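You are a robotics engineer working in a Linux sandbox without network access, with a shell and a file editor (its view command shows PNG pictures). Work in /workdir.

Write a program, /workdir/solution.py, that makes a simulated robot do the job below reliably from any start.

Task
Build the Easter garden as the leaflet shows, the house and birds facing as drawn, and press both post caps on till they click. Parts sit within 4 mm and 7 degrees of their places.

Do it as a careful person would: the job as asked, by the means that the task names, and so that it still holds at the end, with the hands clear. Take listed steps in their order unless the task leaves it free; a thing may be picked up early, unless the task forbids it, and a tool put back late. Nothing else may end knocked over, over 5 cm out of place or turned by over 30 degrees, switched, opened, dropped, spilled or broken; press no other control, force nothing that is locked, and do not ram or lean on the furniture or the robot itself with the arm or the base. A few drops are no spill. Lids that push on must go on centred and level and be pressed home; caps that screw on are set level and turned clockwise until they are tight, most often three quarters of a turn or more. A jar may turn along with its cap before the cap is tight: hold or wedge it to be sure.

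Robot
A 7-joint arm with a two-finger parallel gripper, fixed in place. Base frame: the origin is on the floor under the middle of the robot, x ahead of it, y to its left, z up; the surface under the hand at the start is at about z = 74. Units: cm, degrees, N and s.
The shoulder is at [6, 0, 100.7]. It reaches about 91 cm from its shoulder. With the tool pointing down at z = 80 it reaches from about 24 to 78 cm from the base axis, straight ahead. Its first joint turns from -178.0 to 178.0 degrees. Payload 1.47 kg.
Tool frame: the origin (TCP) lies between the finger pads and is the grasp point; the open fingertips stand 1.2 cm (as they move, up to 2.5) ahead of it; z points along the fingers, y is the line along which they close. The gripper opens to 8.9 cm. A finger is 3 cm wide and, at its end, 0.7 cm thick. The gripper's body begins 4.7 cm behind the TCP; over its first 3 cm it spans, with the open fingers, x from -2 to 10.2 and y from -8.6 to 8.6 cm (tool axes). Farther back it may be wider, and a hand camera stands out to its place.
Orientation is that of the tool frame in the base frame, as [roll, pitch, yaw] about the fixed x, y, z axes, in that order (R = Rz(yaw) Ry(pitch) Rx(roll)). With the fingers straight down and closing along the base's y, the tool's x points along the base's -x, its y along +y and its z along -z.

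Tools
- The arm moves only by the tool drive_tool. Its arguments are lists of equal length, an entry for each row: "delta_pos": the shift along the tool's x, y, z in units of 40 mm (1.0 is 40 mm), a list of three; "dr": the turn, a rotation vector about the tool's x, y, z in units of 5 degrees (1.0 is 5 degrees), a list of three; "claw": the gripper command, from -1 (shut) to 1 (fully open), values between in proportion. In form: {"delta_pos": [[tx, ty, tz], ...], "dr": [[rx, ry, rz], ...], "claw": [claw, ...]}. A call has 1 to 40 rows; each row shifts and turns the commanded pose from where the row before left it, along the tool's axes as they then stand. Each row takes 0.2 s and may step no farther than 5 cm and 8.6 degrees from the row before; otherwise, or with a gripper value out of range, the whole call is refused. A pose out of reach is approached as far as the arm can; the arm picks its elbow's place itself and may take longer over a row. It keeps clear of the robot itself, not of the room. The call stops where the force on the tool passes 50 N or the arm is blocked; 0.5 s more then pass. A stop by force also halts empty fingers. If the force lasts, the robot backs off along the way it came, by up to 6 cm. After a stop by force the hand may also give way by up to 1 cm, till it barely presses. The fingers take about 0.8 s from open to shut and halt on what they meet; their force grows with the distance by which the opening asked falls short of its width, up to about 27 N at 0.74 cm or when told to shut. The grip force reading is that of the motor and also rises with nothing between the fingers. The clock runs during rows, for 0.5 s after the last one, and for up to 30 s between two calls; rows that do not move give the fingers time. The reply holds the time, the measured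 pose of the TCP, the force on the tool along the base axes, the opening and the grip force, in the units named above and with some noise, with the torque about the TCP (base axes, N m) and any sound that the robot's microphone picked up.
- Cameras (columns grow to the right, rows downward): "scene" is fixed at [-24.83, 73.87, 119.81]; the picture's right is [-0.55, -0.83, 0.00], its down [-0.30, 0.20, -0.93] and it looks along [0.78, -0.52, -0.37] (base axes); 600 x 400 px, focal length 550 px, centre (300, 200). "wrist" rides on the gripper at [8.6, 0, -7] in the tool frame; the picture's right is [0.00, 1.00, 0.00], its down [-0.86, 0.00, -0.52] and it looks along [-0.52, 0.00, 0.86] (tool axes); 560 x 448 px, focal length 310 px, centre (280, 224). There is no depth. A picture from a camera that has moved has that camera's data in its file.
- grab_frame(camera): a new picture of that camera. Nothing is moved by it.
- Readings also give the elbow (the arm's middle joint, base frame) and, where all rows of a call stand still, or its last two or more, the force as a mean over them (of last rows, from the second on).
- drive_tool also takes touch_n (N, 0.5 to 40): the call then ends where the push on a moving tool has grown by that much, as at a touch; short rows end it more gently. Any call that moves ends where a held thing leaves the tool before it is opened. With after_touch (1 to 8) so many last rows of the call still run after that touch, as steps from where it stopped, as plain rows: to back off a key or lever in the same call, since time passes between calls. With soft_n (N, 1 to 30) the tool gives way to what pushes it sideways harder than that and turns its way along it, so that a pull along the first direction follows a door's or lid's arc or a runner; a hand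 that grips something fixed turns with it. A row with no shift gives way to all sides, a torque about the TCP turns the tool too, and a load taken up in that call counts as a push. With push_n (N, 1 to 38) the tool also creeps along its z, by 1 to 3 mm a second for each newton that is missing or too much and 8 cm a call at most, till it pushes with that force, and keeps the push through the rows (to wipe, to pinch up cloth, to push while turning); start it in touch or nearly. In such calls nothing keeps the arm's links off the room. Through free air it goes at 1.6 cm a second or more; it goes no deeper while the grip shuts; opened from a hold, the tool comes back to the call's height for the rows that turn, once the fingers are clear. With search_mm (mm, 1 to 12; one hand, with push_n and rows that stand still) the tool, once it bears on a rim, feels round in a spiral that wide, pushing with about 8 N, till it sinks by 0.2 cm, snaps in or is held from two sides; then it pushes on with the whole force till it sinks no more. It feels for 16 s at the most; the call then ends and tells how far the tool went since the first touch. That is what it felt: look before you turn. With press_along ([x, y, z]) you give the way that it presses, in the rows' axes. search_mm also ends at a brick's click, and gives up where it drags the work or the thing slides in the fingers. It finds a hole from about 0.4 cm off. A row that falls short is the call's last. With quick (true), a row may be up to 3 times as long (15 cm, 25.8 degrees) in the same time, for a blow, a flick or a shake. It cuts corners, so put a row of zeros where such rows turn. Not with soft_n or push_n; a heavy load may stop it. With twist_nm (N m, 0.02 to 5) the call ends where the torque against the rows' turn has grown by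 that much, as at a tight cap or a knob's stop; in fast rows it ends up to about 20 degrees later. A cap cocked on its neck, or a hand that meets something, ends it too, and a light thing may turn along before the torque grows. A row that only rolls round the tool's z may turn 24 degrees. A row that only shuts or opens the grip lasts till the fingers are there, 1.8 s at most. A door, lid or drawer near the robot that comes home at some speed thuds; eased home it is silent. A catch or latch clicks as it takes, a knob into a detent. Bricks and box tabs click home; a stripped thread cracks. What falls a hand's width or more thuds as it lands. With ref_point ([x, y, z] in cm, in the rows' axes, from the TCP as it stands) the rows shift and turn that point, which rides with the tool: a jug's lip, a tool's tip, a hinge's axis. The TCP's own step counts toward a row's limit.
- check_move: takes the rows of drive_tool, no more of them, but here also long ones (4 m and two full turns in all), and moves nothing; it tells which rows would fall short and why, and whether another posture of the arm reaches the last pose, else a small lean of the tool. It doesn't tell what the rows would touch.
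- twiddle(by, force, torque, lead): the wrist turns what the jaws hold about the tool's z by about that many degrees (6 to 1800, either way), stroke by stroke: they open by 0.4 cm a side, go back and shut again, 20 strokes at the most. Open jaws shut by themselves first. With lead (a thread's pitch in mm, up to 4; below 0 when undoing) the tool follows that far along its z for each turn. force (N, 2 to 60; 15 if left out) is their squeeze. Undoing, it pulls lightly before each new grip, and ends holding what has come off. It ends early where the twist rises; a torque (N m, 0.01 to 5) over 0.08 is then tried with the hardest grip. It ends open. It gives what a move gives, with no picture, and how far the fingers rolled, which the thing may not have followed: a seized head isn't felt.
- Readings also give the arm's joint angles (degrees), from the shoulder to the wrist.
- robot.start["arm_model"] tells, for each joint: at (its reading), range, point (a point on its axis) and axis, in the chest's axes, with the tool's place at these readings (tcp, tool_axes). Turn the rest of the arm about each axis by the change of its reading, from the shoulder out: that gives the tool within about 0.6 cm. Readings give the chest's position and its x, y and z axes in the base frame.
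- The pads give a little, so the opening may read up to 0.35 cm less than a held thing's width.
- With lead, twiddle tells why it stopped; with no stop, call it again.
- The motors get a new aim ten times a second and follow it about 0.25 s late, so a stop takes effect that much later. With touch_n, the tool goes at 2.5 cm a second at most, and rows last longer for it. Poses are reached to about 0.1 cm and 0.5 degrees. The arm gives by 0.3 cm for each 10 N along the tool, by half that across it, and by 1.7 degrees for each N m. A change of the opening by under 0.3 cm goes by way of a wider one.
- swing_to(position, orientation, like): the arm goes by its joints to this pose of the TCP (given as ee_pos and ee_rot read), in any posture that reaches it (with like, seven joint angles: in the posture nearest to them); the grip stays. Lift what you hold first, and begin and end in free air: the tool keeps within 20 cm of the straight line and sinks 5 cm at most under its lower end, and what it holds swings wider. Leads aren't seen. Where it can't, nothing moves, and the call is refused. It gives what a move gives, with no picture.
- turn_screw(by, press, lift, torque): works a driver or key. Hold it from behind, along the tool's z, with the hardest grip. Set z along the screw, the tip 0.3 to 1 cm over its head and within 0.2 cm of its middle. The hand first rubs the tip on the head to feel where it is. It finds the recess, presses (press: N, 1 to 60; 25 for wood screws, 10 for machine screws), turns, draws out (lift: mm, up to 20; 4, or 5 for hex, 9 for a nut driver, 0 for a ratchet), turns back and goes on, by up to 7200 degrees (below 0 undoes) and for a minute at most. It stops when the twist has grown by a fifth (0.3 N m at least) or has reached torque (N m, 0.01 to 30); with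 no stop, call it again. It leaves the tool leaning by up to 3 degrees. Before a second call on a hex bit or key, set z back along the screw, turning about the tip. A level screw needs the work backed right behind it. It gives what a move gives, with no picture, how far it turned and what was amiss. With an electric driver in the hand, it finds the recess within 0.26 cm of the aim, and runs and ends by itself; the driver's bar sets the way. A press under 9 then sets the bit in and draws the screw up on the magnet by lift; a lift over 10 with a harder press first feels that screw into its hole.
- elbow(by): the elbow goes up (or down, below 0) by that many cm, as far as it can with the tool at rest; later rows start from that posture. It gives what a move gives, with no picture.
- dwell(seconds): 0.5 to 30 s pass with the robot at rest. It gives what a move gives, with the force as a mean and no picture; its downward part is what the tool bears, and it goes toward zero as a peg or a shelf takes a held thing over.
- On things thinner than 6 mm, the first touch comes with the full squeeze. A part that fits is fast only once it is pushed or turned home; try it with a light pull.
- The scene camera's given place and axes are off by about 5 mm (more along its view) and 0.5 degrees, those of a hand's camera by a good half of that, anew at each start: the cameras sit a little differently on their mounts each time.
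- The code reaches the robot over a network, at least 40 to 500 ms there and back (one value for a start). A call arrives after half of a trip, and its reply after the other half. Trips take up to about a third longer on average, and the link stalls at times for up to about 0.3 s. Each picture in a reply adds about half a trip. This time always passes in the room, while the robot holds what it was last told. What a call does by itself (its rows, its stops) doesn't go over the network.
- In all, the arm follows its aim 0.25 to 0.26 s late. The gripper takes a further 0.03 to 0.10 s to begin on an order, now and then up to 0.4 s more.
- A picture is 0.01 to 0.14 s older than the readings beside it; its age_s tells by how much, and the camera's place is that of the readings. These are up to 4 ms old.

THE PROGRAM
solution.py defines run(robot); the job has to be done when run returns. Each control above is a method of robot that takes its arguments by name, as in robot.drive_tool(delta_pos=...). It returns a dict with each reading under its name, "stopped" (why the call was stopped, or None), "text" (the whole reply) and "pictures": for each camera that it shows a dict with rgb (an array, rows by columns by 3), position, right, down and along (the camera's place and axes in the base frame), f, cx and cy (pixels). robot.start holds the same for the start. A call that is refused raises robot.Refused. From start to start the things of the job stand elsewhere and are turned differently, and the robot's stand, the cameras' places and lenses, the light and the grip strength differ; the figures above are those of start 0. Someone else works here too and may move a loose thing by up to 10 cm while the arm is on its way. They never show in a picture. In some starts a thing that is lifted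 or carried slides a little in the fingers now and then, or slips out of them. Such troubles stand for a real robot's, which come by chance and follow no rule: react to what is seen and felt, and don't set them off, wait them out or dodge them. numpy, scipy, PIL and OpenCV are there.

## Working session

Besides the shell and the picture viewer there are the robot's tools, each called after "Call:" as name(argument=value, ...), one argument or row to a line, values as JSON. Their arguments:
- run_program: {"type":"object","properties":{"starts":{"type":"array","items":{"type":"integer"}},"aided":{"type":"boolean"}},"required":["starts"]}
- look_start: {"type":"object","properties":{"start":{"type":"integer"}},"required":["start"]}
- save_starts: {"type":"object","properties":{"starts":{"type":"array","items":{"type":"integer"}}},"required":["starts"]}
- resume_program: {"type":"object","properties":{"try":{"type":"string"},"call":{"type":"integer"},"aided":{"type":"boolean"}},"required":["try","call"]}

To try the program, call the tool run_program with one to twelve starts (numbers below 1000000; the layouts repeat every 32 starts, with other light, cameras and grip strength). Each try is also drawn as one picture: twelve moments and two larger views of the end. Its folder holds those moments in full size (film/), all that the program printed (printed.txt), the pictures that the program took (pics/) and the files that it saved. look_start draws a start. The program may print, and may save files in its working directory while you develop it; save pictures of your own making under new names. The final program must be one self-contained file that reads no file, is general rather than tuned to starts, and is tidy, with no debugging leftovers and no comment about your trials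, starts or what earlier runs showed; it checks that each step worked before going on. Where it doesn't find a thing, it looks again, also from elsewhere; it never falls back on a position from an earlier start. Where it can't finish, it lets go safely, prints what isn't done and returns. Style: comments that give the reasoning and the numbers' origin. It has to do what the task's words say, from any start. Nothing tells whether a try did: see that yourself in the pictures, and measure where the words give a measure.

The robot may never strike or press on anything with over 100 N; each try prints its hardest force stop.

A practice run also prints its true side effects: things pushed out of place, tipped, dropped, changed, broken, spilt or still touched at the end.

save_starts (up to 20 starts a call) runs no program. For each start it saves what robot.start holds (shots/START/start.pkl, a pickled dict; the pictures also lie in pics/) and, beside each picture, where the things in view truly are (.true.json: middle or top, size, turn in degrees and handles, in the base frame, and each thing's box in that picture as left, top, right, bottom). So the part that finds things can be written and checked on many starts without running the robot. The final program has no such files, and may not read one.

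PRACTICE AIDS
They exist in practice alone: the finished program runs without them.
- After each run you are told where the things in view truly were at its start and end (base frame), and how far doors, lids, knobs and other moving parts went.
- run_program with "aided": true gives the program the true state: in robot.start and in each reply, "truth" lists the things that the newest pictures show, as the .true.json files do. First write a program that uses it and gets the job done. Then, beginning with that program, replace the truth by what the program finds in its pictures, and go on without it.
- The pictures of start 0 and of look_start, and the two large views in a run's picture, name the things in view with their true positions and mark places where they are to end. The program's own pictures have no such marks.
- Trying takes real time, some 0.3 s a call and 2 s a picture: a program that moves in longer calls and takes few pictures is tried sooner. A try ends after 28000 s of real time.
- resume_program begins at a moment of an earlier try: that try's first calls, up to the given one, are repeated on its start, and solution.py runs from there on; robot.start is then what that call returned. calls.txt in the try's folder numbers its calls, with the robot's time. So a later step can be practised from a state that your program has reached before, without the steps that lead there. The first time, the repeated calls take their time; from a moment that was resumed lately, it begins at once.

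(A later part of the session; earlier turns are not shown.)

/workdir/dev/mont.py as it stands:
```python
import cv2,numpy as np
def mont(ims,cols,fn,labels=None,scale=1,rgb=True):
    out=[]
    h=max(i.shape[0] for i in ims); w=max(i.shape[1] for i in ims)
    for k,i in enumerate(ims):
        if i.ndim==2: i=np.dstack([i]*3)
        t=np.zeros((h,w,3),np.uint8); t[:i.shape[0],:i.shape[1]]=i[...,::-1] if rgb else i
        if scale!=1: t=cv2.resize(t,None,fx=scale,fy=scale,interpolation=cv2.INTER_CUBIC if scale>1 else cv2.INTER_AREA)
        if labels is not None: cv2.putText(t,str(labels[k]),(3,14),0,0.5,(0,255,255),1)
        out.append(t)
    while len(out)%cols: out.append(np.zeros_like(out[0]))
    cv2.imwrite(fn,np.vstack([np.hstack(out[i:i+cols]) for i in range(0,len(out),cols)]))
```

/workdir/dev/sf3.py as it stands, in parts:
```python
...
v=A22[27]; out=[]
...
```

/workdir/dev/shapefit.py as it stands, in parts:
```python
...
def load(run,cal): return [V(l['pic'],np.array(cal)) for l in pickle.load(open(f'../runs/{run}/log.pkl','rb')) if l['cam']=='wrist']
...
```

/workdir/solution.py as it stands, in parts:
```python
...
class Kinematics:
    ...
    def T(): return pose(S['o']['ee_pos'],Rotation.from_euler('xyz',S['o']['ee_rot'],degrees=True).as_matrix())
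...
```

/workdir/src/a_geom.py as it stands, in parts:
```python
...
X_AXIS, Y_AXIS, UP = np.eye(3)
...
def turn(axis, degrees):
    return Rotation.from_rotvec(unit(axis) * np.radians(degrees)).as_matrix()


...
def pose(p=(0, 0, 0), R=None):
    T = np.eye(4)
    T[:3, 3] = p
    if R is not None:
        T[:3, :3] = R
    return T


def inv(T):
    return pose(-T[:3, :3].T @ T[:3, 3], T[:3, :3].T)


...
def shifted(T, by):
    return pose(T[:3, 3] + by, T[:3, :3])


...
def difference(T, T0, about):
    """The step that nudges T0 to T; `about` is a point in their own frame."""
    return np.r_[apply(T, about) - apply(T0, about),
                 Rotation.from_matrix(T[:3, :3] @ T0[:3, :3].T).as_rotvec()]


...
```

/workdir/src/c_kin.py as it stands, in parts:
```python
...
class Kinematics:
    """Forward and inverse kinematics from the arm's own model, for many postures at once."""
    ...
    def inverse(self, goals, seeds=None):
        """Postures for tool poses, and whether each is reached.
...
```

```bash
cd /workdir; cat src/c_kin.py; cat dev/t_motion.py; cat dev/shapefit.py
```

```text
# ---------------------------------------------------------------------------------------------
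# The arm's geometry
# ---------------------------------------------------------------------------------------------

class Kinematics:
    """Forward and inverse kinematics from the arm's own model, for many postures at once."""

    LIMIT_MARGIN = 10.0  # degrees kept free at each joint stop, for the short straight moves

    def __init__(self, start):
        model = start["arm_model"]
        chest = pose(start["chest position"], np.array(start["chest axes"], float).T)
        self.at = np.array(model["at"], float)
        self.low, self.high = (np.array(model["range"], float) + [self.LIMIT_MARGIN, -self.LIMIT_MARGIN]).T
        self.points = apply(chest, model["point"])
        self.axes = unit(model["axis"]) @ chest[:3, :3].T
        self.tool = pose(start["ee_pos"], Rotation.from_euler("xyz", start["ee_rot"], degrees=True).as_matrix())
        self.shoulder = self.points[1]
        self.skews = np.array([np.cross(np.eye(3), a) for a in self.axes])

    def forward(self, q):
        """The tool's poses, and a point on each joint's axis and that axis."""
        q = np.radians(np.atleast_2d(q) - self.at)
        R, p = np.tile(np.eye(3), (len(q), 1, 1)), np.zeros((len(q), 3))
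        points, axes = np.empty((2, len(q), 7, 3))
        for j, K in enumerate(self.skews):
            points[:, j], axes[:, j] = R @ self.points[j] + p, R @ self.axes[j]
            R = R @ (np.eye(3) + np.sin(q[:, j, None, None]) * K + (1 - np.cos(q[:, j, None, None])) * (K @ K))
            p = points[:, j] - R @ self.points[j]
        T = np.tile(np.eye(4), (len(q), 1, 1))
        T[:, :3, :3], T[:, :3, 3] = R @ self.tool[:3, :3], R @ self.tool[:3, 3] + p
        return T, points, axes

    def inverse(self, goals, seeds=None):
        """Postures for tool poses, and whether each is reached.

        Without seeds the search starts with the elbow up and keeps it there as far as the joint
        stops allow; with seeds it stays as near to them as it can, as the arm itself does.
        """
        goals = np.reshape(goals, (-1, 4, 4))
        if seeds is None:
            wrist = goals[:, :3, 3] - 15 * goals[:, :3, 2] - self.shoulder
            q = np.tile([0.0, 10, 0, 110, 0, 70, 0], (len(goals), 1))
            q[:, 0] = np.degrees(np.arctan2(wrist[:, 1], wrist[:, 0]))
            now = self.forward(q)[0]
            x = (now[:, :3, :3].transpose(0, 2, 1) @ goals[:, :3, :2])
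            q[:, 6] = np.degrees(np.arctan2(x[:, 1, 0] - x[:, 0, 1], x[:, 0, 0] + x[:, 1, 1]))
            low, high, rounds = self.low, self.high, 45
        else:
            q = np.array(np.broadcast_to(seeds, (len(goals), 7)), float)
            low, high, rounds = self.low - 0.6 * self.LIMIT_MARGIN, self.high + 0.6 * self.LIMIT_MARGIN, 15
        lever = 20.0  # cm that count as much as a radian
        for k in range(rounds + 1):
            q = np.clip(q, low, high)
            T, points, axes = self.forward(q)
            twist = Rotation.from_matrix(goals[:, :3, :3] @ T[:, :3, :3].transpose(0, 2, 1)).as_rotvec()
            error = np.c_[goals[:, :3, 3] - T[:, :3, 3], lever * twist]
            if k == rounds:
                return q, np.linalg.norm(error, axis=1) < 0.15
            J = np.concatenate([np.cross(axes, T[:, None, :3, 3] - points), lever * axes], 2)
            pull = np.zeros_like(q)
            if seeds is None and k < rounds - 12:
                pull[:, 2], pull[:, 4] = -0.3 * np.radians(q[:, 2]), -0.08 * np.radians(q[:, 4])
            free = np.ones_like(q)
            for _ in range(2):  # a joint that would pass its stop is left out, and the rest make up for it
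                Jf, pf = J * free[:, :, None], pull * free
                rest = error - (pf[:, :, None] * Jf).sum(1)
                step = pf + (Jf @ np.linalg.solve(Jf.transpose(0, 2, 1) @ Jf + 0.5 * np.eye(6), rest[:, :, None]))[..., 0]
                free = free * ~(((q <= low) & (step < 0)) | ((q >= high) & (step > 0)))
            q = q + np.degrees(step) / np.maximum(1, np.abs(step).max(1, keepdims=True) / 0.35)

np.set_printoptions(precision=3,suppress=True,linewidth=200)
F=open('log.txt','w')
def P(*a): print(*a,file=F,flush=True)
def run(robot):
    kin=Kinematics(robot.start); S={'o':robot.start}
    def T(): return pose(S['o']['ee_pos'],Rotation.from_euler('xyz',S['o']['ee_rot'],degrees=True).as_matrix())
    def tool(p,yaw,tilt=0,taz=0): return pose(p,turn(turn(UP,taz)@Y_AXIS,-tilt)@turn(UP,yaw)@np.diag([1.,-1,-1]))
    def swing(G):
        q,ok=kin.inverse(G); t0=S['o']['time']
        try:
            S['o']=o=robot.swing_to(position=G[:3,3].tolist(),orientation=Rotation.from_matrix(G[:3,:3]).as_euler('xyz',degrees=True).tolist(),like=q[0].tolist())
        except robot.Refused as e: P('refused',q,ok,e); return
        d=difference(T(),G,[0,0,0]); P('swing',G[:3,3],ok,q[0].round(0),(np.array(o['joint angles'])-q[0]).round(1),'err',d[:3],np.degrees(d[3:]).round(2),'t',round(o['time']-t0,1),'fk',(kin.forward(o['joint angles'])[0][0]-T())[:3,3])
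    def move(d,n=1,claw=1,w=(0,0,0),tag='',**kw):
        T0=T(); t0=S['o']['time']
        S['o']=o=robot.drive_tool(delta_pos=[(T0[:3,:3].T@d/4/n).tolist()]*n,dr=[(T0[:3,:3].T@w/5/n).tolist()]*n,claw=[claw]*n,**kw)
        e=difference(T(),T0,[0,0,0]); P('move',tag,d,w,n,'err',e[:3]-d,(np.degrees(e[3:])-w).round(2),'z',o['ee_pos'][2],'F',o['force'],o['stopped'],round(o['time']-t0,1),o['finger_gap'],o['grasp_force'])
    for G in (tool((50,-10,92),0),tool((40,10,88),90),tool((40,10,88),-170),tool((50,-45,90),-100,30,-90),tool((60,-50,88),-45,45,-45),tool((50,-20,88),180,45,0),tool((50,-20,88),0,45,0),tool((50,-20,88),90,45,90),tool((25,-10,88),0,-20,0),tool((49,-20,84),90)):
        swing(G)
    P(S['o']['text'])
    move((0,0,0)); move((0,0,0),3)
    for d in (0.03,0.03,0.03,-0.03,-0.03,0.1,0.1,-0.1,-0.1,0.3,-0.3,1,-1):
        move(np.array([d,0,0]))
    for d in (0.03,0.03,-0.03,-0.03,0.1,-0.1,0.3,-0.3,1,-1):
        move(np.array([0,d,0]))
    for w in (0.2,0.2,-0.2,1,-1): move(np.zeros(3),w=np.array([0,0,w]))
    for d,n in ((-1,1),(-1,5),(-1,10),(1,5),(2,2)): move(np.array([0,0,d]),n)
    move(np.zeros(3),5,claw=-1); move(np.zeros(3),1,claw=-0.5); move(np.zeros(3),1,claw=0);move(np.zeros(3),1,claw=0.5); move(np.zeros(3),1,claw=-1)
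    move(np.array([0,0,79.5-T()[2,3]]),3,claw=-1)
    move(np.array([0,0,-1.]),20,claw=-1,touch_n=2); P(S['o']['text'])
    move(np.zeros(3),3,claw=-1); move(np.array([0,0,-.1]),2,claw=-1); move(np.zeros(3),3,claw=-1); move(np.array([0,0,-.2]),2,claw=-1);move(np.zeros(3),3,claw=-1);move(np.zeros(3),3,claw=-1)
    move(np.array([0,0,.5]),2,claw=-1); move(np.array([0,0,-1.]),5,claw=-1,touch_n=2); move(np.array([0,0,.5]),2,claw=-1); move(np.array([0,0,-1.]),40,claw=-1,touch_n=1.2)
    move(np.array([0,0,5]),2,claw=-1)
    o=robot.check_move(delta_pos=[[0,0,-2],[10,0,0]],dr=[[0,0,0],[0,0,60]],claw=[1,1]); P(o)
import sys,pickle; sys.path.insert(0,'../src')
from a_geom import *
from mont import mont
np.set_printoptions(precision=3,suppress=True,linewidth=200)
class V:
    def __init__(s,pic,cal):
        R=Rotation.from_matrix(np.array([pic['right'],pic['down'],pic['along']]).T).as_matrix()
        s.T=pose(pic['position'],R)@pose(cal[:3],Rotation.from_rotvec(np.radians(cal[3:])).as_matrix())
        s.f=pic['f']; s.c=np.array([pic['cx'],pic['cy']])-0.5; s.rgb=pic['rgb']; s.im=pic['rgb'].astype(np.float32)
    def px(s,X):
        c=apply(inv(s.T),X); return c[:,:2]/c[:,2:]*s.f+s.c
    def rays(s,uv): return unit(np.c_[(uv-s.c)/s.f,np.ones(len(uv))])@s.T[:3,:3].T
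def samples(solids,T,v,step=2.5):
    o=apply(inv(T),v.T[:3,3]); out=[]
    for k,s in enumerate(solids):
        a,b=s.points[s.ends[:,0]],s.points[s.ends[:,1]]
        fr=(s.sides*(o-a)[:,None]).sum(-1)>0
        use=np.nonzero((fr[:,0]!=fr[:,1])|(fr.all(1)&s.sharp))[0]
        pa,pb=v.px(apply(T,a[use])),v.px(apply(T,b[use]))
        for e,p,q in zip(use,pa,pb):
            L=np.linalg.norm(q-p)
            if L<0.5: continue
            n=max(1,int(L/step))
            for t in (np.arange(n)+.5)/n: out.append((k,*s.ends[e],t,(q-p)[1]/L,-(q-p)[0]/L,fr[e].all()))
    A=np.array(out); X=pts(solids,A); uv=v.px(apply(T,X))
    d=np.linalg.norm(X-o,axis=1); dep,_=cast(solids,o,unit(X-o))
    vis=dep>d-0.04
    lab=[cast(solids,o,v.rays(uv+sg*1.2*A[:,4:6])@T[:3,:3])[1] for sg in (-1,1)]
    paint=np.array([s.paint for s in solids]+['bg'])
    ok=vis&((paint[lab[0]]!=paint[lab[1]])|((A[:,6]>0)&(lab[0]==lab[1])))&(uv>5).all(1)&(uv<[554,442]).all(1)
    return A[ok]
def pts(solids,A):
    off=np.cumsum([0]+[len(s.points) if hasattr(s,'points') else len(s) for s in solids]); P=np.vstack([s.points if hasattr(s,'points') else s for s in solids])
    k=A[:,0].astype(int); return P[off[k]+A[:,1].astype(int)]*(1-A[:,3:4])+P[off[k]+A[:,2].astype(int)]*A[:,3:4]
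def meas(v,uv,n,L):
    t=np.arange(-L-1,L+1.01,0.25); g=0
    prof=sum(cv2.remap(v.im,*(np.float32(uv[:,i:i+1]+t*n[:,i:i+1]+w*(n[:,1-i:2-i]*(1-2*i))) for i in (0,1)),cv2.INTER_CUBIC) for w in (-1,0,1))/3
    g=np.linalg.norm(prof[:,4:]-prof[:,:-4],axis=2); t=t[2:-2]
    pk=(g[:,1:-1]>=g[:,:-2])&(g[:,1:-1]>g[:,2:])
    sc=np.where(pk,np.minimum(g[:,1:-1],40)*np.exp(-0.5*(t[1:-1]/(L*0.6))**2),0); j=sc.argmax(1)+1; i=np.arange(len(j))
    a,b,c=g[i,j-1],g[i,j],g[i,j+1]
    return t[j]+0.25*0.5*(a-c)/np.minimum(a-2*b+c,-1e-6), np.where(sc.max(1)>0,np.clip((b-4)/15,0,1),0)
def fit(fn,par,free,T,views,dof=(0,1,2,3,4,5),Ls=(5,4,3,2,2,1.5,1.5),sig=0.15):
    par=dict(par); par0=dict(par)
    for L in Ls:
        solids=[Solid(*a) for a in fn(**par)]; D=[]
        for v in views:
            A=samples(solids,T,v)
            if len(A)==0: continue
            uv=v.px(apply(T,pts(solids,A))); t,w=meas(v,uv,A[:,4:6],L)
            D.append((v,A,uv+t[:,None]*A[:,4:6],w))
        def res(x):
            st=np.zeros(6); st[list(dof)]=x[:len(dof)]; T1=nudged(T,st,T[:3,3]); p=dict(par); p.update(zip(free,x[len(dof):]))
            P=[a[0] for a in fn(**p)]
            return np.concatenate([((v.px(apply(T1,pts(P,A)))-q)*A[:,4:6]).sum(1)*w for v,A,q,w in D]+[[(p[k]-par0[k])/sig*0.3 for k in free]])
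        s=least_squares(res,np.r_[np.zeros(len(dof)),[par[k] for k in free]],loss='cauchy',f_scale=max(0.3,L/5),max_nfev=12)
        st=np.zeros(6); st[list(dof)]=s.x[:len(dof)]; T=nudged(T,st,T[:3,3]); par.update(zip(free,s.x[len(dof):]))
    print(fn.__name__,'med',np.median(np.abs(s.fun)).round(2),'pos',T[:3,3],Rotation.from_matrix(T[:3,:3]).as_euler('xyz',degrees=True),{k:round(float(par[k]),3) for k in free})
    return par,T
def draw(fn,par,T,views,S=3,half=60,at=None):
    solids=[Solid(*a) for a in fn(**par)]; out=[]
    for v in views:
        A=samples(solids,T,v); uv=v.px(apply(T,pts(solids,A))); c=(uv.min(0)+uv.max(0))/2 if at is None else v.px(apply(T,[at]))[0]
        M=np.array([[-S,0,half*S+S*c[0]],[0,-S,half*S+S*c[1]]])
        im=cv2.warpAffine(v.rgb,M,(2*half*S,2*half*S),flags=cv2.INTER_CUBIC)
        im=(255*(im/255.)**0.75).astype(np.uint8)
        for q in uv@M[:,:2].T+M[:,2]: cv2.circle(im,tuple(np.round(q).astype(int)),1,(0,255,255),-1)
        out.append(im)
    return out
def load(run,cal): return [V(l['pic'],np.array(cal)) for l in pickle.load(open(f'../runs/{run}/log.pkl','rb')) if l['cam']=='wrist']
A22=load('005_start22',[-0.161,0.02,0.538,0.25,-0.052,0.174]); A4=load('005_start4',[-0.068,0.267,-0.594,0.048,-0.058,-0.006])
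```

View /workdir/start0/pics/000_scene.png

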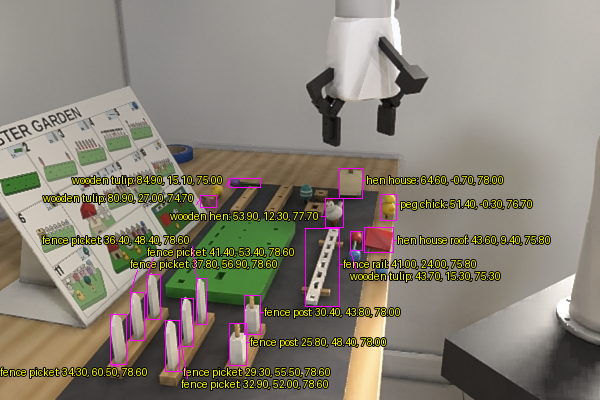

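View /workdir/start0/pics/000_wrist.png

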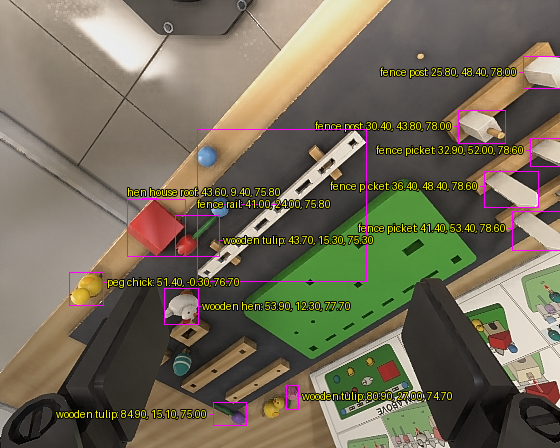

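```bash
cd /workdir; cat dev/cal0.py; cat dev/mont.py; cat dev/sf3.py | head -80; ls shots/0 shots/0/*; python3 -c "
import pickle
s=pickle.load(open('shots/0/start.pkl','rb')); print(s.keys()); print(s['arm_model']); print({k:(v if k!='rgb' else v.shape) for k,v in s['pictures']['wrist'].items()})
import json,glob
for f in glob.glob('shots/0/**/*.true.json',recursive=True): print(f, open(f).read()[:900])
"
```

```text
import pickle,numpy as np,cv2
from scipy.optimize import least_squares
from base0 import *
def campose(pic):
    R=np.array([pic['right'],pic['down'],pic['along']]).T
    return np.array(pic['position']),Rot.from_matrix(R).as_matrix()
def holes(rgb):
    f=rgb.astype(np.float32); g=f[...,1]
    green=(g>1.25*f[...,0])&(g>1.25*f[...,2])&(g>50)
    bg=cv2.morphologyEx(g,cv2.MORPH_CLOSE,np.ones((41,41)))
    bg=cv2.medianBlur(rgb[...,1].copy(),61).astype(np.float32)
    m=(g<0.6*bg)
    n,lab,st,c=cv2.connectedComponentsWithStats(m.astype(np.uint8))
    out=[]
    for i in range(1,n):
        if not 15<st[i,4]<2500: continue
        k=(lab==i).astype(np.uint8); ring=(cv2.dilate(k,np.ones((11,11)))>0)&~(cv2.dilate(k,np.ones((5,5)))>0)
        x,y,w,h=st[i,:4]
        if green[ring].mean()>0.97 and x>4 and y>4 and x+w<556 and y+h<444:
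            reg=cv2.dilate(k,np.ones((5,5)))>0; b=np.median(g[ring])
            wt=np.clip((0.8*b-g)/(0.4*b),0,1)*reg
            yy,xx=np.mgrid[:448,:560]
            out.append([(wt*xx).sum()/wt.sum(),(wt*yy).sum()/wt.sum(),wt.sum()])
    return np.array(out)
for run,org in (('005_start22',(31,-17)),('005_start4',(36,-17))):
    L=pickle.load(open(f'../runs/{run}/log.pkl','rb'))[:11]
    obs=[];P=[]
    for k,l in enumerate(L):
        p,R=campose(l['pic'])
        for u,v,a in holes(l['pic']['rgb']):
            d=R@[(u+.5-280)/310.3,(v+.5-224)/310.3,1]; X=p+d*(76.2-p[2])/d[2]
            j=[i for i,q in enumerate(P) if np.linalg.norm(q-X)<1.5]
            if not j: P.append(X); j=[len(P)-1]
            obs.append((k,j[0],u+.5,v+.5))
    P=np.array(P); obs=np.array(obs); ki=obs[:,0].astype(int); ji=obs[:,1].astype(int)
    ps=np.array([campose(l['pic'])[0] for l in L]); Rs=np.array([campose(l['pic'])[1] for l in L])
    def res(x,free):
        X=np.c_[x[11:].reshape(-1,2),np.full(len(P),x[6])]
        c=np.einsum('nji,nj->ni',Rs[ki],X[ji]-ps[ki]); c=(c-x[:3])@rv(x[3:6])
        n=c[:,:2]/c[:,2:]; n=n*(1+x[8]*(n**2).sum(1,keepdims=True))
        return np.r_[(n*(310.3+x[7])+[280+x[9],224+x[10]]-obs[:,2:]).ravel(),x[7:11]*(1-np.array(free))*1e4]
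    for free in ([0,0,0,0],[1,1,0,0],[1,1,1,1]):
        s=least_squares(res,np.r_[np.zeros(6),76.2,0,0,0,0,P[:,:2].ravel()],loss='soft_l1',f_scale=0.3,args=(free,))
        r=s.fun[:-4].reshape(-1,2); print(run,s.x[:3],np.degrees(s.x[3:6]),s.x[6:11],'med',np.median(np.abs(r)),len(r))
        if sum(free)==0:
            print([np.round(r[ki==k].mean(0),2).tolist() for k in range(11)]); X=s.x[11:].reshape(-1,2)
    Q=np.c_[-(X[:,1]-org[1]),X[:,0]-org[0]]
    print(Q[np.lexsort((Q[:,0],Q[:,1].round()))].T)
import cv2,numpy as np
def mont(ims,cols,fn,labels=None,scale=1,rgb=True):
    out=[]
    h=max(i.shape[0] for i in ims); w=max(i.shape[1] for i in ims)
    for k,i in enumerate(ims):
        if i.ndim==2: i=np.dstack([i]*3)
        t=np.zeros((h,w,3),np.uint8); t[:i.shape[0],:i.shape[1]]=i[...,::-1] if rgb else i
        if scale!=1: t=cv2.resize(t,None,fx=scale,fy=scale,interpolation=cv2.INTER_CUBIC if scale>1 else cv2.INTER_AREA)
        if labels is not None: cv2.putText(t,str(labels[k]),(3,14),0,0.5,(0,255,255),1)
        out.append(t)
    while len(out)%cols: out.append(np.zeros_like(out[0]))
    cv2.imwrite(fn,np.vstack([np.hstack(out[i:i+cols]) for i in range(0,len(out),cols)]))
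from sf1 import *
ims=[]
def egg(pw=.75,z0=.83,zm=2.5,z1=4.43,r=1.3,k=0.03,s1=2.24,s2=3.1,sw=.22,sw2=.25):
    def rad(z):
        t=np.clip(np.where(z<zm,(zm-z)/(zm-z0),(z-zm)/(z1-zm)),0,1); return r*np.sqrt(1-t*t)*(1-k*t*t*(z>zm))
    a=np.linspace(0,np.pi/2,8); z=np.r_[zm-(zm-z0)*np.cos(a)[:-1],zm+(z1-zm)*np.sin(a)]; R=rad(z); R[[0,-1]]=0
    return [(block(pw,pw,0,1.1),'wood'),(lathe(zip(R,z)),'t'),*[(lathe([(rad(np.array(q))+.015,q) for q in (s-w/2,s+w/2)]),'w') for s,w in ((s1,sw),(s2,sw2))]]
vs=[A22[i] for i in (41,42,43,44,45,46)]
par=defaults(egg); T=pose((40.8,-35.68,74.6),turn(UP,42))
par,T=fit(egg,par,list(par),T,vs,dof=(0,1,5),Ls=(1.5,1.5,1.5))
def tulip(sr=.3,z0=4.75,r0=.35,r1=.82,r2=1.02,r3=1.07,r4=1.02,r5=.89,zt=7.2):
    return [(lathe([(sr,0),(sr,5)],sides=12),'g'),(lathe([(r0,z0),(r1,5.03),(r2,5.5),(r3,6.),(r4,6.6),(r5,zt)]),'r')]
vs=[A4[i] for i in (27,28,29,33,34)]
par=defaults(tulip); a=np.array([ 0.333,-0.935,0.126]); T=pose(np.array([ 52.087,-42.67,74.859])-.2*a,turn_between(UP,a))
par,T=fit(tulip,par,['sr','z0','r1','r2','r3','r4','r5','zt'],T,vs,Ls=(2,2,1.5)); print(apply(T,[0,0,3.6]))
K=pose((31,-17,74.6),turn(UP,-90))
def posts(w=1.6,zs=5.0,pr=.3,zt=6.7,ze=6.5,pe=.2,u0=-28.,u1=-21.5,v=6.5,rw=2.4,r0=-29.7,r1=-19.8,rh=1.2):
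    return [(box((r0,r1),(v-rw/2,v+rw/2),(0,rh)),'wood')]+[q for u in (u0,u1) for q in ((block(w,w,rh,zs,u,v),'w'),(lathe([(pr,zs),(pr,ze),(pe,zt)],u,v,12),'wood'))]
vs=[A22[i] for i in (11,12,13,15,16,17,18)]
par=defaults(posts); par,T=fit(posts,par,list(par),K,vs,dof=(),Ls=(6,5,4,3,2,2,1.5),sig=.5); ims+=draw(posts,par,T,vs,half=110,S=2)[4:6]
def pickets(w=1.8,t=.5,zs=6.7,zt=7.9,tw=.1,u=-25.5,v0=14.,v1=21.,rw=1.8,r0=-32.3,r1=-18.7,rh=1.2):
    return [(box((r0,r1),(v-rw/2,v+rw/2),(0,rh)),'wood') for v in (v0,v1)]+[(prism([(x-w/2,rh),(x+w/2,rh),(x+w/2,zs),(x-w/2,zs),(x-tw,zt),(x+tw,zt)],v-t/2,v+t/2),'w') for x in (u-5,u,u+5) for v in (v0,v1)]
vs=[A22[i] for i in (11,12,13,14,15,16,17)]
par=defaults(pickets); par,T=fit(pickets,par,list(par),K,vs,dof=(),Ls=(6,5,4,3,2,2,1.5),sig=.5); ims+=draw(pickets,par,T,vs,half=110,S=2)[2:3]
def rail(L=13.,w=.85,z0=.8,z1=1.6,sw=2.1,sd=.8,hw=.75,hd=.75,hu=12.,p=3.4,su=8.5,sl=4.,sb=1.):
    return [(box((-L,L),(-w,w),(z0,z1)),'w')]+[(block(sw,sd,z1-.01,z1+.005,(i-2.5)*p),'k') for i in range(6)]+[(block(hw,hd,z1-.01,z1+.005,s*hu),'k') for s in (1,-1)]+[(block(sb,sl,0,z0,s*su),'wood') for s in (1,-1)]
vs=[A22[i] for i in (19,20,22,49,50,51,53,16)]
par=defaults(rail); par,T=fit(rail,par,list(par),K,vs,dof=(0,1,5),Ls=(4,3,2,2,1.5),sig=.5); ims+=draw(rail,par,T,vs,half=110,S=2,at=(-8,0,1))[0:2]
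def plate(W=14.,D=7.5,v=15.,h=2.,cr=1.4,pw=.9,ku=1.9,kv=.6,tr=.32,hu=2.4,hv=1.2,bw=.85,f=20.6,t=16.2,m=15.2,c1=10.2,c2=10.4,e=10.6,t0=4.8,tp=3.3,hs=-9.2,hn=-.8,c1u=-4.8,c2u=3.4,eu=9.6,pu=12.,kp=3.4):
    a=np.radians(np.arange(0,91,30)); o=[(sx*(W-cr+cr*np.cos(q)),v+sy*(D-cr+cr*np.sin(q)),z) for q in a for sx in (1,-1) for sy in (1,-1) for z in (0,h)]
    z=(h-.01,h+.003)
    return [(np.array(o),'g')]+[(q,'k') for q in [block(pw,pw,*z,s*pu,f) for s in (1,-1)]+[block(ku,kv,*z,(i-2.5)*kp,f) for i in range(6)]+[lathe([(tr,z[0]),(tr,z[1])],t0+tp*i,t,12) for i in range(3)]+[block(hu,hv,*z,hs,m)]+[block(bw,bw,*z,*c) for c in ((hn,m),(c1u,c1),(c2u,c2),(eu,e))]]
vs=A22[:11]; par=defaults(plate); par,T=fit(plate,par,list(par),K,vs,dof=(5,),Ls=(4,3,2,2,1.5),sig=.5); ims+=draw(plate,par,T,vs,half=110,S=2,at=(-8,18,2))[7:8]
vs=A4[:11]; par=defaults(plate); par,T=fit(plate,par,list(par),shifted(K,(5,0,0)),vs,dof=(5,),Ls=(4,3,2,2,1.5),sig=.5)
# top view of the holders
v=A22[27]; out=[]
for v in (A22[27],A22[31]):
    U,W=np.meshgrid(np.arange(12,42,1/15),np.arange(27,-3,-1/15)); uv=v.px(apply(K,np.c_[U.ravel(),W.ravel(),np.full(U.size,1.2)])).astype(np.float32).reshape(*U.shape,2)
    im=cv2.remap(v.rgb,uv[...,0],uv[...,1],cv2.INTER_CUBIC)[:440,:440].copy()
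    for k in range(15,42,5): cv2.putText(im,str(k),((k-12)*15,430),0,.4,(255,255,0)); im[::4,(k-12)*15]=255
    for k in range(0,27,5): cv2.putText(im,str(k),(2,(27-k)*15),0,.4,(255,255,0)); im[(27-k)*15,::4]=255
    ims.append(im)
mont(ims,4,'../v/a.png')
shots/0/start.pkl

shots/0:
pics
start.pkl

shots/0/pics:
000_scene.json
000_scene.png
000_scene.true.json
000_wrist.json
000_wrist.png
000_wrist.true.json
dict_keys(['stopped', 'text', 'time', 'ee_pos', 'ee_rot', 'force', 'torque', 'finger_gap', 'grasp_force', 'joint angles', 'elbow', 'chest position', 'chest axes', 'pictures', 'arm_model'])
{'at': [46.37, -22.51, -1.71, 132.58, -0.7, 69.93, -134.97], 'range': [[-175.0, 175.0], [-116.0, 118.0], [-175.0, 175.0], [-3.0, 181.0], [-175.0, 175.0], [-95.0, 178.0], [-175.0, 175.0]], 'point': [[6.0, 0.0, 0.0], [6.0, 0.0, 0.0], [-1.74, -8.12, 27.07], [1.72, -4.72, 29.08], [26.4, 19.85, 24.6], [26.4, 19.85, 24.6], [31.77, 25.23, 14.9]], 'axis': [[0.0, 0.0, 1.0], [-0.7238, 0.69, 0.0], [-0.2642, -0.2771, 0.9238], [-0.7045, 0.7097, 0.0114], [0.6638, 0.6645, -0.3433], [-0.7075, 0.7068, 0.0], [-0.0001, -0.0001, -1.0]], 'slides': [False, False, False, False, False, False, False], 'tcp': [31.77, 25.23, -0.08], 'tool_axes': [[-1.0, 0.0001, 0.0001], [0.0001, 1.0, -0.0001], [-0.0001, -0.0001, -1.0]]}
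{'position': array([ 23.13,  25.26, 107.6 ]), 'right': array([-1.8e-03,  1.0e+00,  5.0e-04]), 'down': array([0.8559, 0.0012, 0.5172]), 'along': array([ 0.5172,  0.0014, -0.8559]), 'f': 310.3, 'cx': 280.0, 'cy': 224.0, 'age_s': 0.039, 'rgb': (448, 560, 3)}
shots/0/pics/000_wrist.true.json {"time_s": 0.0, "things": [{"name": "fence picket", "centre": [34.3, 60.5, 78.6], "size": [1.8, 0.5, 7.8], "yaw": -45.0, "tilt": 0, "foot_top_z": [74.7, 82.5]}, {"name": "fence picket", "centre": [37.8, 56.9, 78.6], "size": [1.8, 0.5, 7.8], "yaw": -45.0, "tilt": 0, "foot_top_z": [74.7, 82.5]}, {"name": "fence picket", "centre": [41.4, 53.4, 78.6], "size": [1.8, 0.5, 7.8], "yaw": -45.0, "tilt": 0, "foot_top_z": [74.7, 82.5], "box": [512, 211, 560, 250]}, {"name": "fence picket", "centre": [29.3, 55.5, 78.6], "size": [1.8, 0.5, 7.8], "yaw": -45.0, "tilt": 0, "foot_top_z": [74.7, 82.5]}, {"name": "fence picket", "centre": [32.9, 52.0, 78.6], "size": [1.8, 0.5, 7.8], "yaw": -45.0, "tilt": 0, "foot_top_z": [74.7, 82.5], "box": [530, 138, 560, 166]}, {"name": "fence picket", "centre": [36.4, 48.4, 78.6], "size": [1.8, 0.5, 7.8], "yaw": -45.0, "tilt": 0, "foot_top_z": [74.7, 82.5], "box": [484,
shots/0/pics/000_scene.true.json {"time_s": 0.0, "things": [{"name": "fence picket", "centre": [34.3, 60.5, 78.6], "size": [1.8, 0.5, 7.8], "yaw": -45.0, "tilt": 0, "foot_top_z": [74.7, 82.5], "box": [110, 314, 126, 364]}, {"name": "fence picket", "centre": [37.8, 56.9, 78.6], "size": [1.8, 0.5, 7.8], "yaw": -45.0, "tilt": 0, "foot_top_z": [74.7, 82.5], "box": [130, 292, 144, 340]}, {"name": "fence picket", "centre": [41.4, 53.4, 78.6], "size": [1.8, 0.5, 7.8], "yaw": -45.0, "tilt": 0, "foot_top_z": [74.7, 82.5], "box": [147, 274, 160, 319]}, {"name": "fence picket", "centre": [29.3, 55.5, 78.6], "size":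 [1.8, 0.5, 7.8], "yaw": -45.0, "tilt": 0, "foot_top_z": [74.7, 82.5], "box": [165, 320, 179, 371]}, {"name": "fence picket", "centre": [32.9, 52.0, 78.6], "size": [1.8, 0.5, 7.8], "yaw": -45.0, "tilt": 0, "foot_top_z": [74.7, 82.5], "box": [181, 298, 193, 346]}, {"name": "fence picket", "centre": [36.4, 48.4, 78.6], "si
```

```bash
cd /workdir; cat > dev/x_base.py <<'EOF'

np.set_printoptions(precision=2,suppress=True,linewidth=200)
import pickle,time
F=open('log.txt','w')
def P(*a): print(*a,file=F,flush=True)
def tool(p,yaw,tilt=0,taz=0): return pose(p,turn(turn(UP,taz)@Y_AXIS,-tilt)@turn(UP,yaw)@np.diag([1.,-1,-1]))
class X:
    def __init__(s,robot,K):
        s.r=robot; s.kin=Kinematics(robot.start); s.take(robot.start); s.aim=s.T; s.claw=min(1,robot.start['finger_gap']/4.44-1) if robot.start['grasp_force']<5 else -1; s.K=K; s.pics=[]
    def take(s,o):
        s.o=o; s.T=pose(o['ee_pos'],Rotation.from_euler('xyz',o['ee_rot'],degrees=True).as_matrix())
    def here(s): return inv(s.K)@s.T
    def swing(s,G):
        G=s.K@G; q,ok=s.kin.inverse(G)
        s.take(s.r.swing_to(position=G[:3,3].tolist(),orientation=Rotation.from_matrix(G[:3,:3]).as_euler('xyz',degrees=True).tolist(),like=q[0].tolist())); s.aim=G
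        if not ok[0]: P('IK!',q)
    def rep(s,tag,G=None):
        o=s.o; txt=[l for l in o['text'].split('\n') if not l.startswith(('time','ee_','force','torque','finger_gap','grasp_f','joint','elbow','chest'))]
        H=s.here()
        P(tag,'t',o['time'],'p',H[:3,3],'' if G is None else ('rot',np.degrees(difference(H,G,[0,0,0])[3:]).round(1).tolist()),'F',s.K[:3,:3].T@o['force'],'gap',o['finger_gap'],o['grasp_force'],o['stopped'] or '',' '.join(txt))
    def line(s,G,step=2.,tag=None,still=0,**kw):
        G0=G; G=s.K@G; D=inv(s.aim)@G; w=Rotation.from_matrix(D[:3,:3]).as_rotvec()
        n=int(min(40-still,max(1,np.ceil(np.linalg.norm(D[:3,3])/step),np.ceil(np.degrees(np.linalg.norm(w))/5))))
        dp=[(Rotation.from_rotvec(w*k/n).as_matrix().T@D[:3,3]/n/4).tolist() for k in range(n)]+[[0,0,0]]*still
        s.take(s.r.drive_tool(delta_pos=dp,dr=[(np.degrees(w)/n/5).tolist()]*n+[[0,0,0]]*still,claw=[s.claw]*(n+still),**kw))
        s.aim=s.T if s.o['stopped'] or 'push_n' in kw or 'soft_n' in kw else G
        if tag: s.rep(tag,G0)
    def still(s,n,tag=None,**kw):
        G=s.here()
        s.take(s.r.drive_tool(delta_pos=[[0,0,0]]*n,dr=[[0,0,0]]*n,claw=[s.claw]*n,**kw))
        if s.o['stopped'] or 'push_n' in kw or 'soft_n' in kw: s.aim=s.T
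        if tag: s.rep(tag,G)
    def grip(s,gap,tag=None):
        s.claw=float(np.clip(gap/4.44-1,-1,1)); s.still(1,tag)
    def look(s,tag='',cam='wrist'):
        o=s.r.grab_frame(camera=cam); s.pics.append(dict(pic=o['pictures'][cam],cam=cam,T=s.T,gap=s.o['finger_gap'],tag=tag,truth=o.get('truth')))
        pickle.dump(s.pics,open('log.pkl','wb')); return o
EOF
cat > dev/t_ins1.py <<'EOF'
def run(robot):
    x=X(robot,pose((31,-17,74.6),turn(UP,-90)))
    # post: fingertips at height 2.6 above the mat
    G=tool((-28,6.5,5.1),90); x.swing(shifted(G,(0,0,8))); x.grip(3.2); x.line(G,tag='down'); x.grip(0,'grip'); x.look('post')
    x.line(shifted(G,(0,0,2)),step=.4,tag='lift',touch_n=15); x.line(shifted(G,(0,0,9)),tag='lift'); x.look('post up')
    H=tool((-12,20.6,5.1-.2+2),90)   # peg's end level with the plate's top
    x.swing(shifted(H,(0,0,6)))
    for off in ((0,0),(.1,0),(.2,0),(.3,0),(0,-.1),(0,-.2),(0,-.3)):
        x.line(shifted(H,(*off,.5)),tag=f'hover {off}')
        if off==(0,0): x.look('hover'); x.look('hover','scene')
        x.line(shifted(H,(*off,-1.6)),step=.15,touch_n=3,tag='  touch')
        if off in ((0,0),(.3,0)): x.look('touch')
    for off in ((.25,.1),(-.15,-.3)):
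        x.line(shifted(x.here(),(0,0,1.6)),step=.4,tag='out'); x.line(shifted(H,(*off,.5)),tag=f'hover {off}')
        x.line(shifted(H,(*off,-1.6)),step=.15,touch_n=3,tag='  touch')
        x.still(10,'  search',push_n=10,search_mm=5); x.still(3,'  rest'); x.look('search')
    x.grip(3.2,'open'); x.line(shifted(H,(0,0,8)),tag='up'); x.look('done')
    G=tool((-20.5,14,7.),180); x.swing(shifted(G,(0,0,8))); x.grip(2.4); x.line(G,tag='down'); x.grip(0,'grip'); x.look('picket')
    x.line(shifted(G,(0,0,2)),step=.4,tag='lift',touch_n=15); x.line(shifted(G,(0,0,10)),tag='lift'); x.look('picket up')
    H=tool((-8.5,20.6,7-.1+2),180)
    x.swing(shifted(H,(0,0,6)))
    for off in ((0,0),(.1,0),(.2,0),(0,-.1),(0,-.2)):
        x.line(shifted(H,(*off,.5)),tag=f'hover {off}')
        if off==(0,0): x.look('hover')
        x.line(shifted(H,(*off,-1.6)),step=.15,touch_n=3,tag='  touch')
    for off in ((.25,.1),(-.15,-.3)):
        x.line(shifted(x.here(),(0,0,1.6)),step=.4,tag='out'); x.line(shifted(H,(*off,.5)),tag=f'hover {off}')
        x.line(shifted(H,(*off,-1.6)),step=.15,touch_n=3,tag='  touch')
        x.still(10,'  search',push_n=10,search_mm=5); x.still(3,'  rest'); x.look('search')
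    x.grip(2.4,'open'); x.line(shifted(H,(0,0,8)),tag='up'); x.look('done')
EOF
cat src/a_geom.py src/c_kin.py dev/x_base.py dev/t_ins1.py > solution.py
```

```text
(no output)
```

Call:
run_program(
  starts=[22],
  aided=true,
)

```text
start 22: the program ran to its end; ended at 147 s after 77 calls; force stops 0; side effects: none; picture: runs/007_start22/film.png
truly, at the start (base frame, cm): fence picket middle [52.0, 13.5, 78.6], turned -90.0 degrees; fence picket middle [52.0, 8.5, 78.6], turned -90.0 degrees; fence picket middle [52.0, 3.5, 78.6], turned -90.0 degrees; fence picket middle [45.0, 13.5, 78.6], turned -90.0 degrees; fence picket middle [45.0, 8.5, 78.6], turned -90.0 degrees; fence picket middle [45.0, 3.5, 78.6], turned -90.0 degrees; fence post middle [37.5, 11.0, 78.0], turned -90.0 degrees; fence post middle [37.5, 4.5, 78.0], turned -90.0 degrees; fence rail middle [31.0, -17.0, 75.8], turned -90.0 degrees; hen house middle [24.5, -29.0, 78.0], turned 28.0 degrees; wooden tulip middle [42.8, -61.1, 74.7], turned -135.0 degrees; wooden tulip middle [56.4, -57.0, 74.7], turned -86.0 degrees; peg chick middle [39.5, -46.5, 77.3], turned 162.0 degrees; peg chick middle [66.7, -50.7, 76.7], turned -142.0 degrees; garden egg middle [40.8, -35.7, 76.8], turned 42.0 degrees; post cap middle [34.7, -14.3, 75.6], turned -13.0 degrees
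truly, at the end (base frame, cm): fence picket middle [52.0, 13.5, 78.6], turned -90.0 degrees; fence picket middle [52.0, 8.5, 78.6], turned -90.0 degrees; fence picket middle [52.0, 3.5, 78.6], turned -90.0 degrees; fence picket middle [45.0, 13.5, 78.6], turned -90.0 degrees; fence picket middle [45.0, 8.5, 78.6], turned -90.0 degrees; fence picket middle [50.6, -8.0, 80.5], turned -90.0 degrees; fence post middle [51.1, -5.6, 78.7], turned -88.0 degrees; fence post middle [37.5, 4.5, 78.0], turned -90.0 degrees; fence rail middle [31.0, -17.0, 75.8], turned -90.0 degrees; hen house middle [24.5, -29.0, 78.0], turned 28.0 degrees; hen house roof middle [25.3, -44.7, 76.0], turned -32.0 degrees; wooden tulip middle [42.8, -61.1, 74.7], turned -135.0 degrees; wooden tulip middle [56.4, -57.0, 74.7], turned -86.0 degrees; wooden hen middle [22.1, -36.1, 77.1], turned -112.0 degrees; peg chick middle [39.5, -46.5, 77.3], turned 162.0 degrees; peg chick middle [66.7, -50.7, 76.7], turned -142.0 degrees
```

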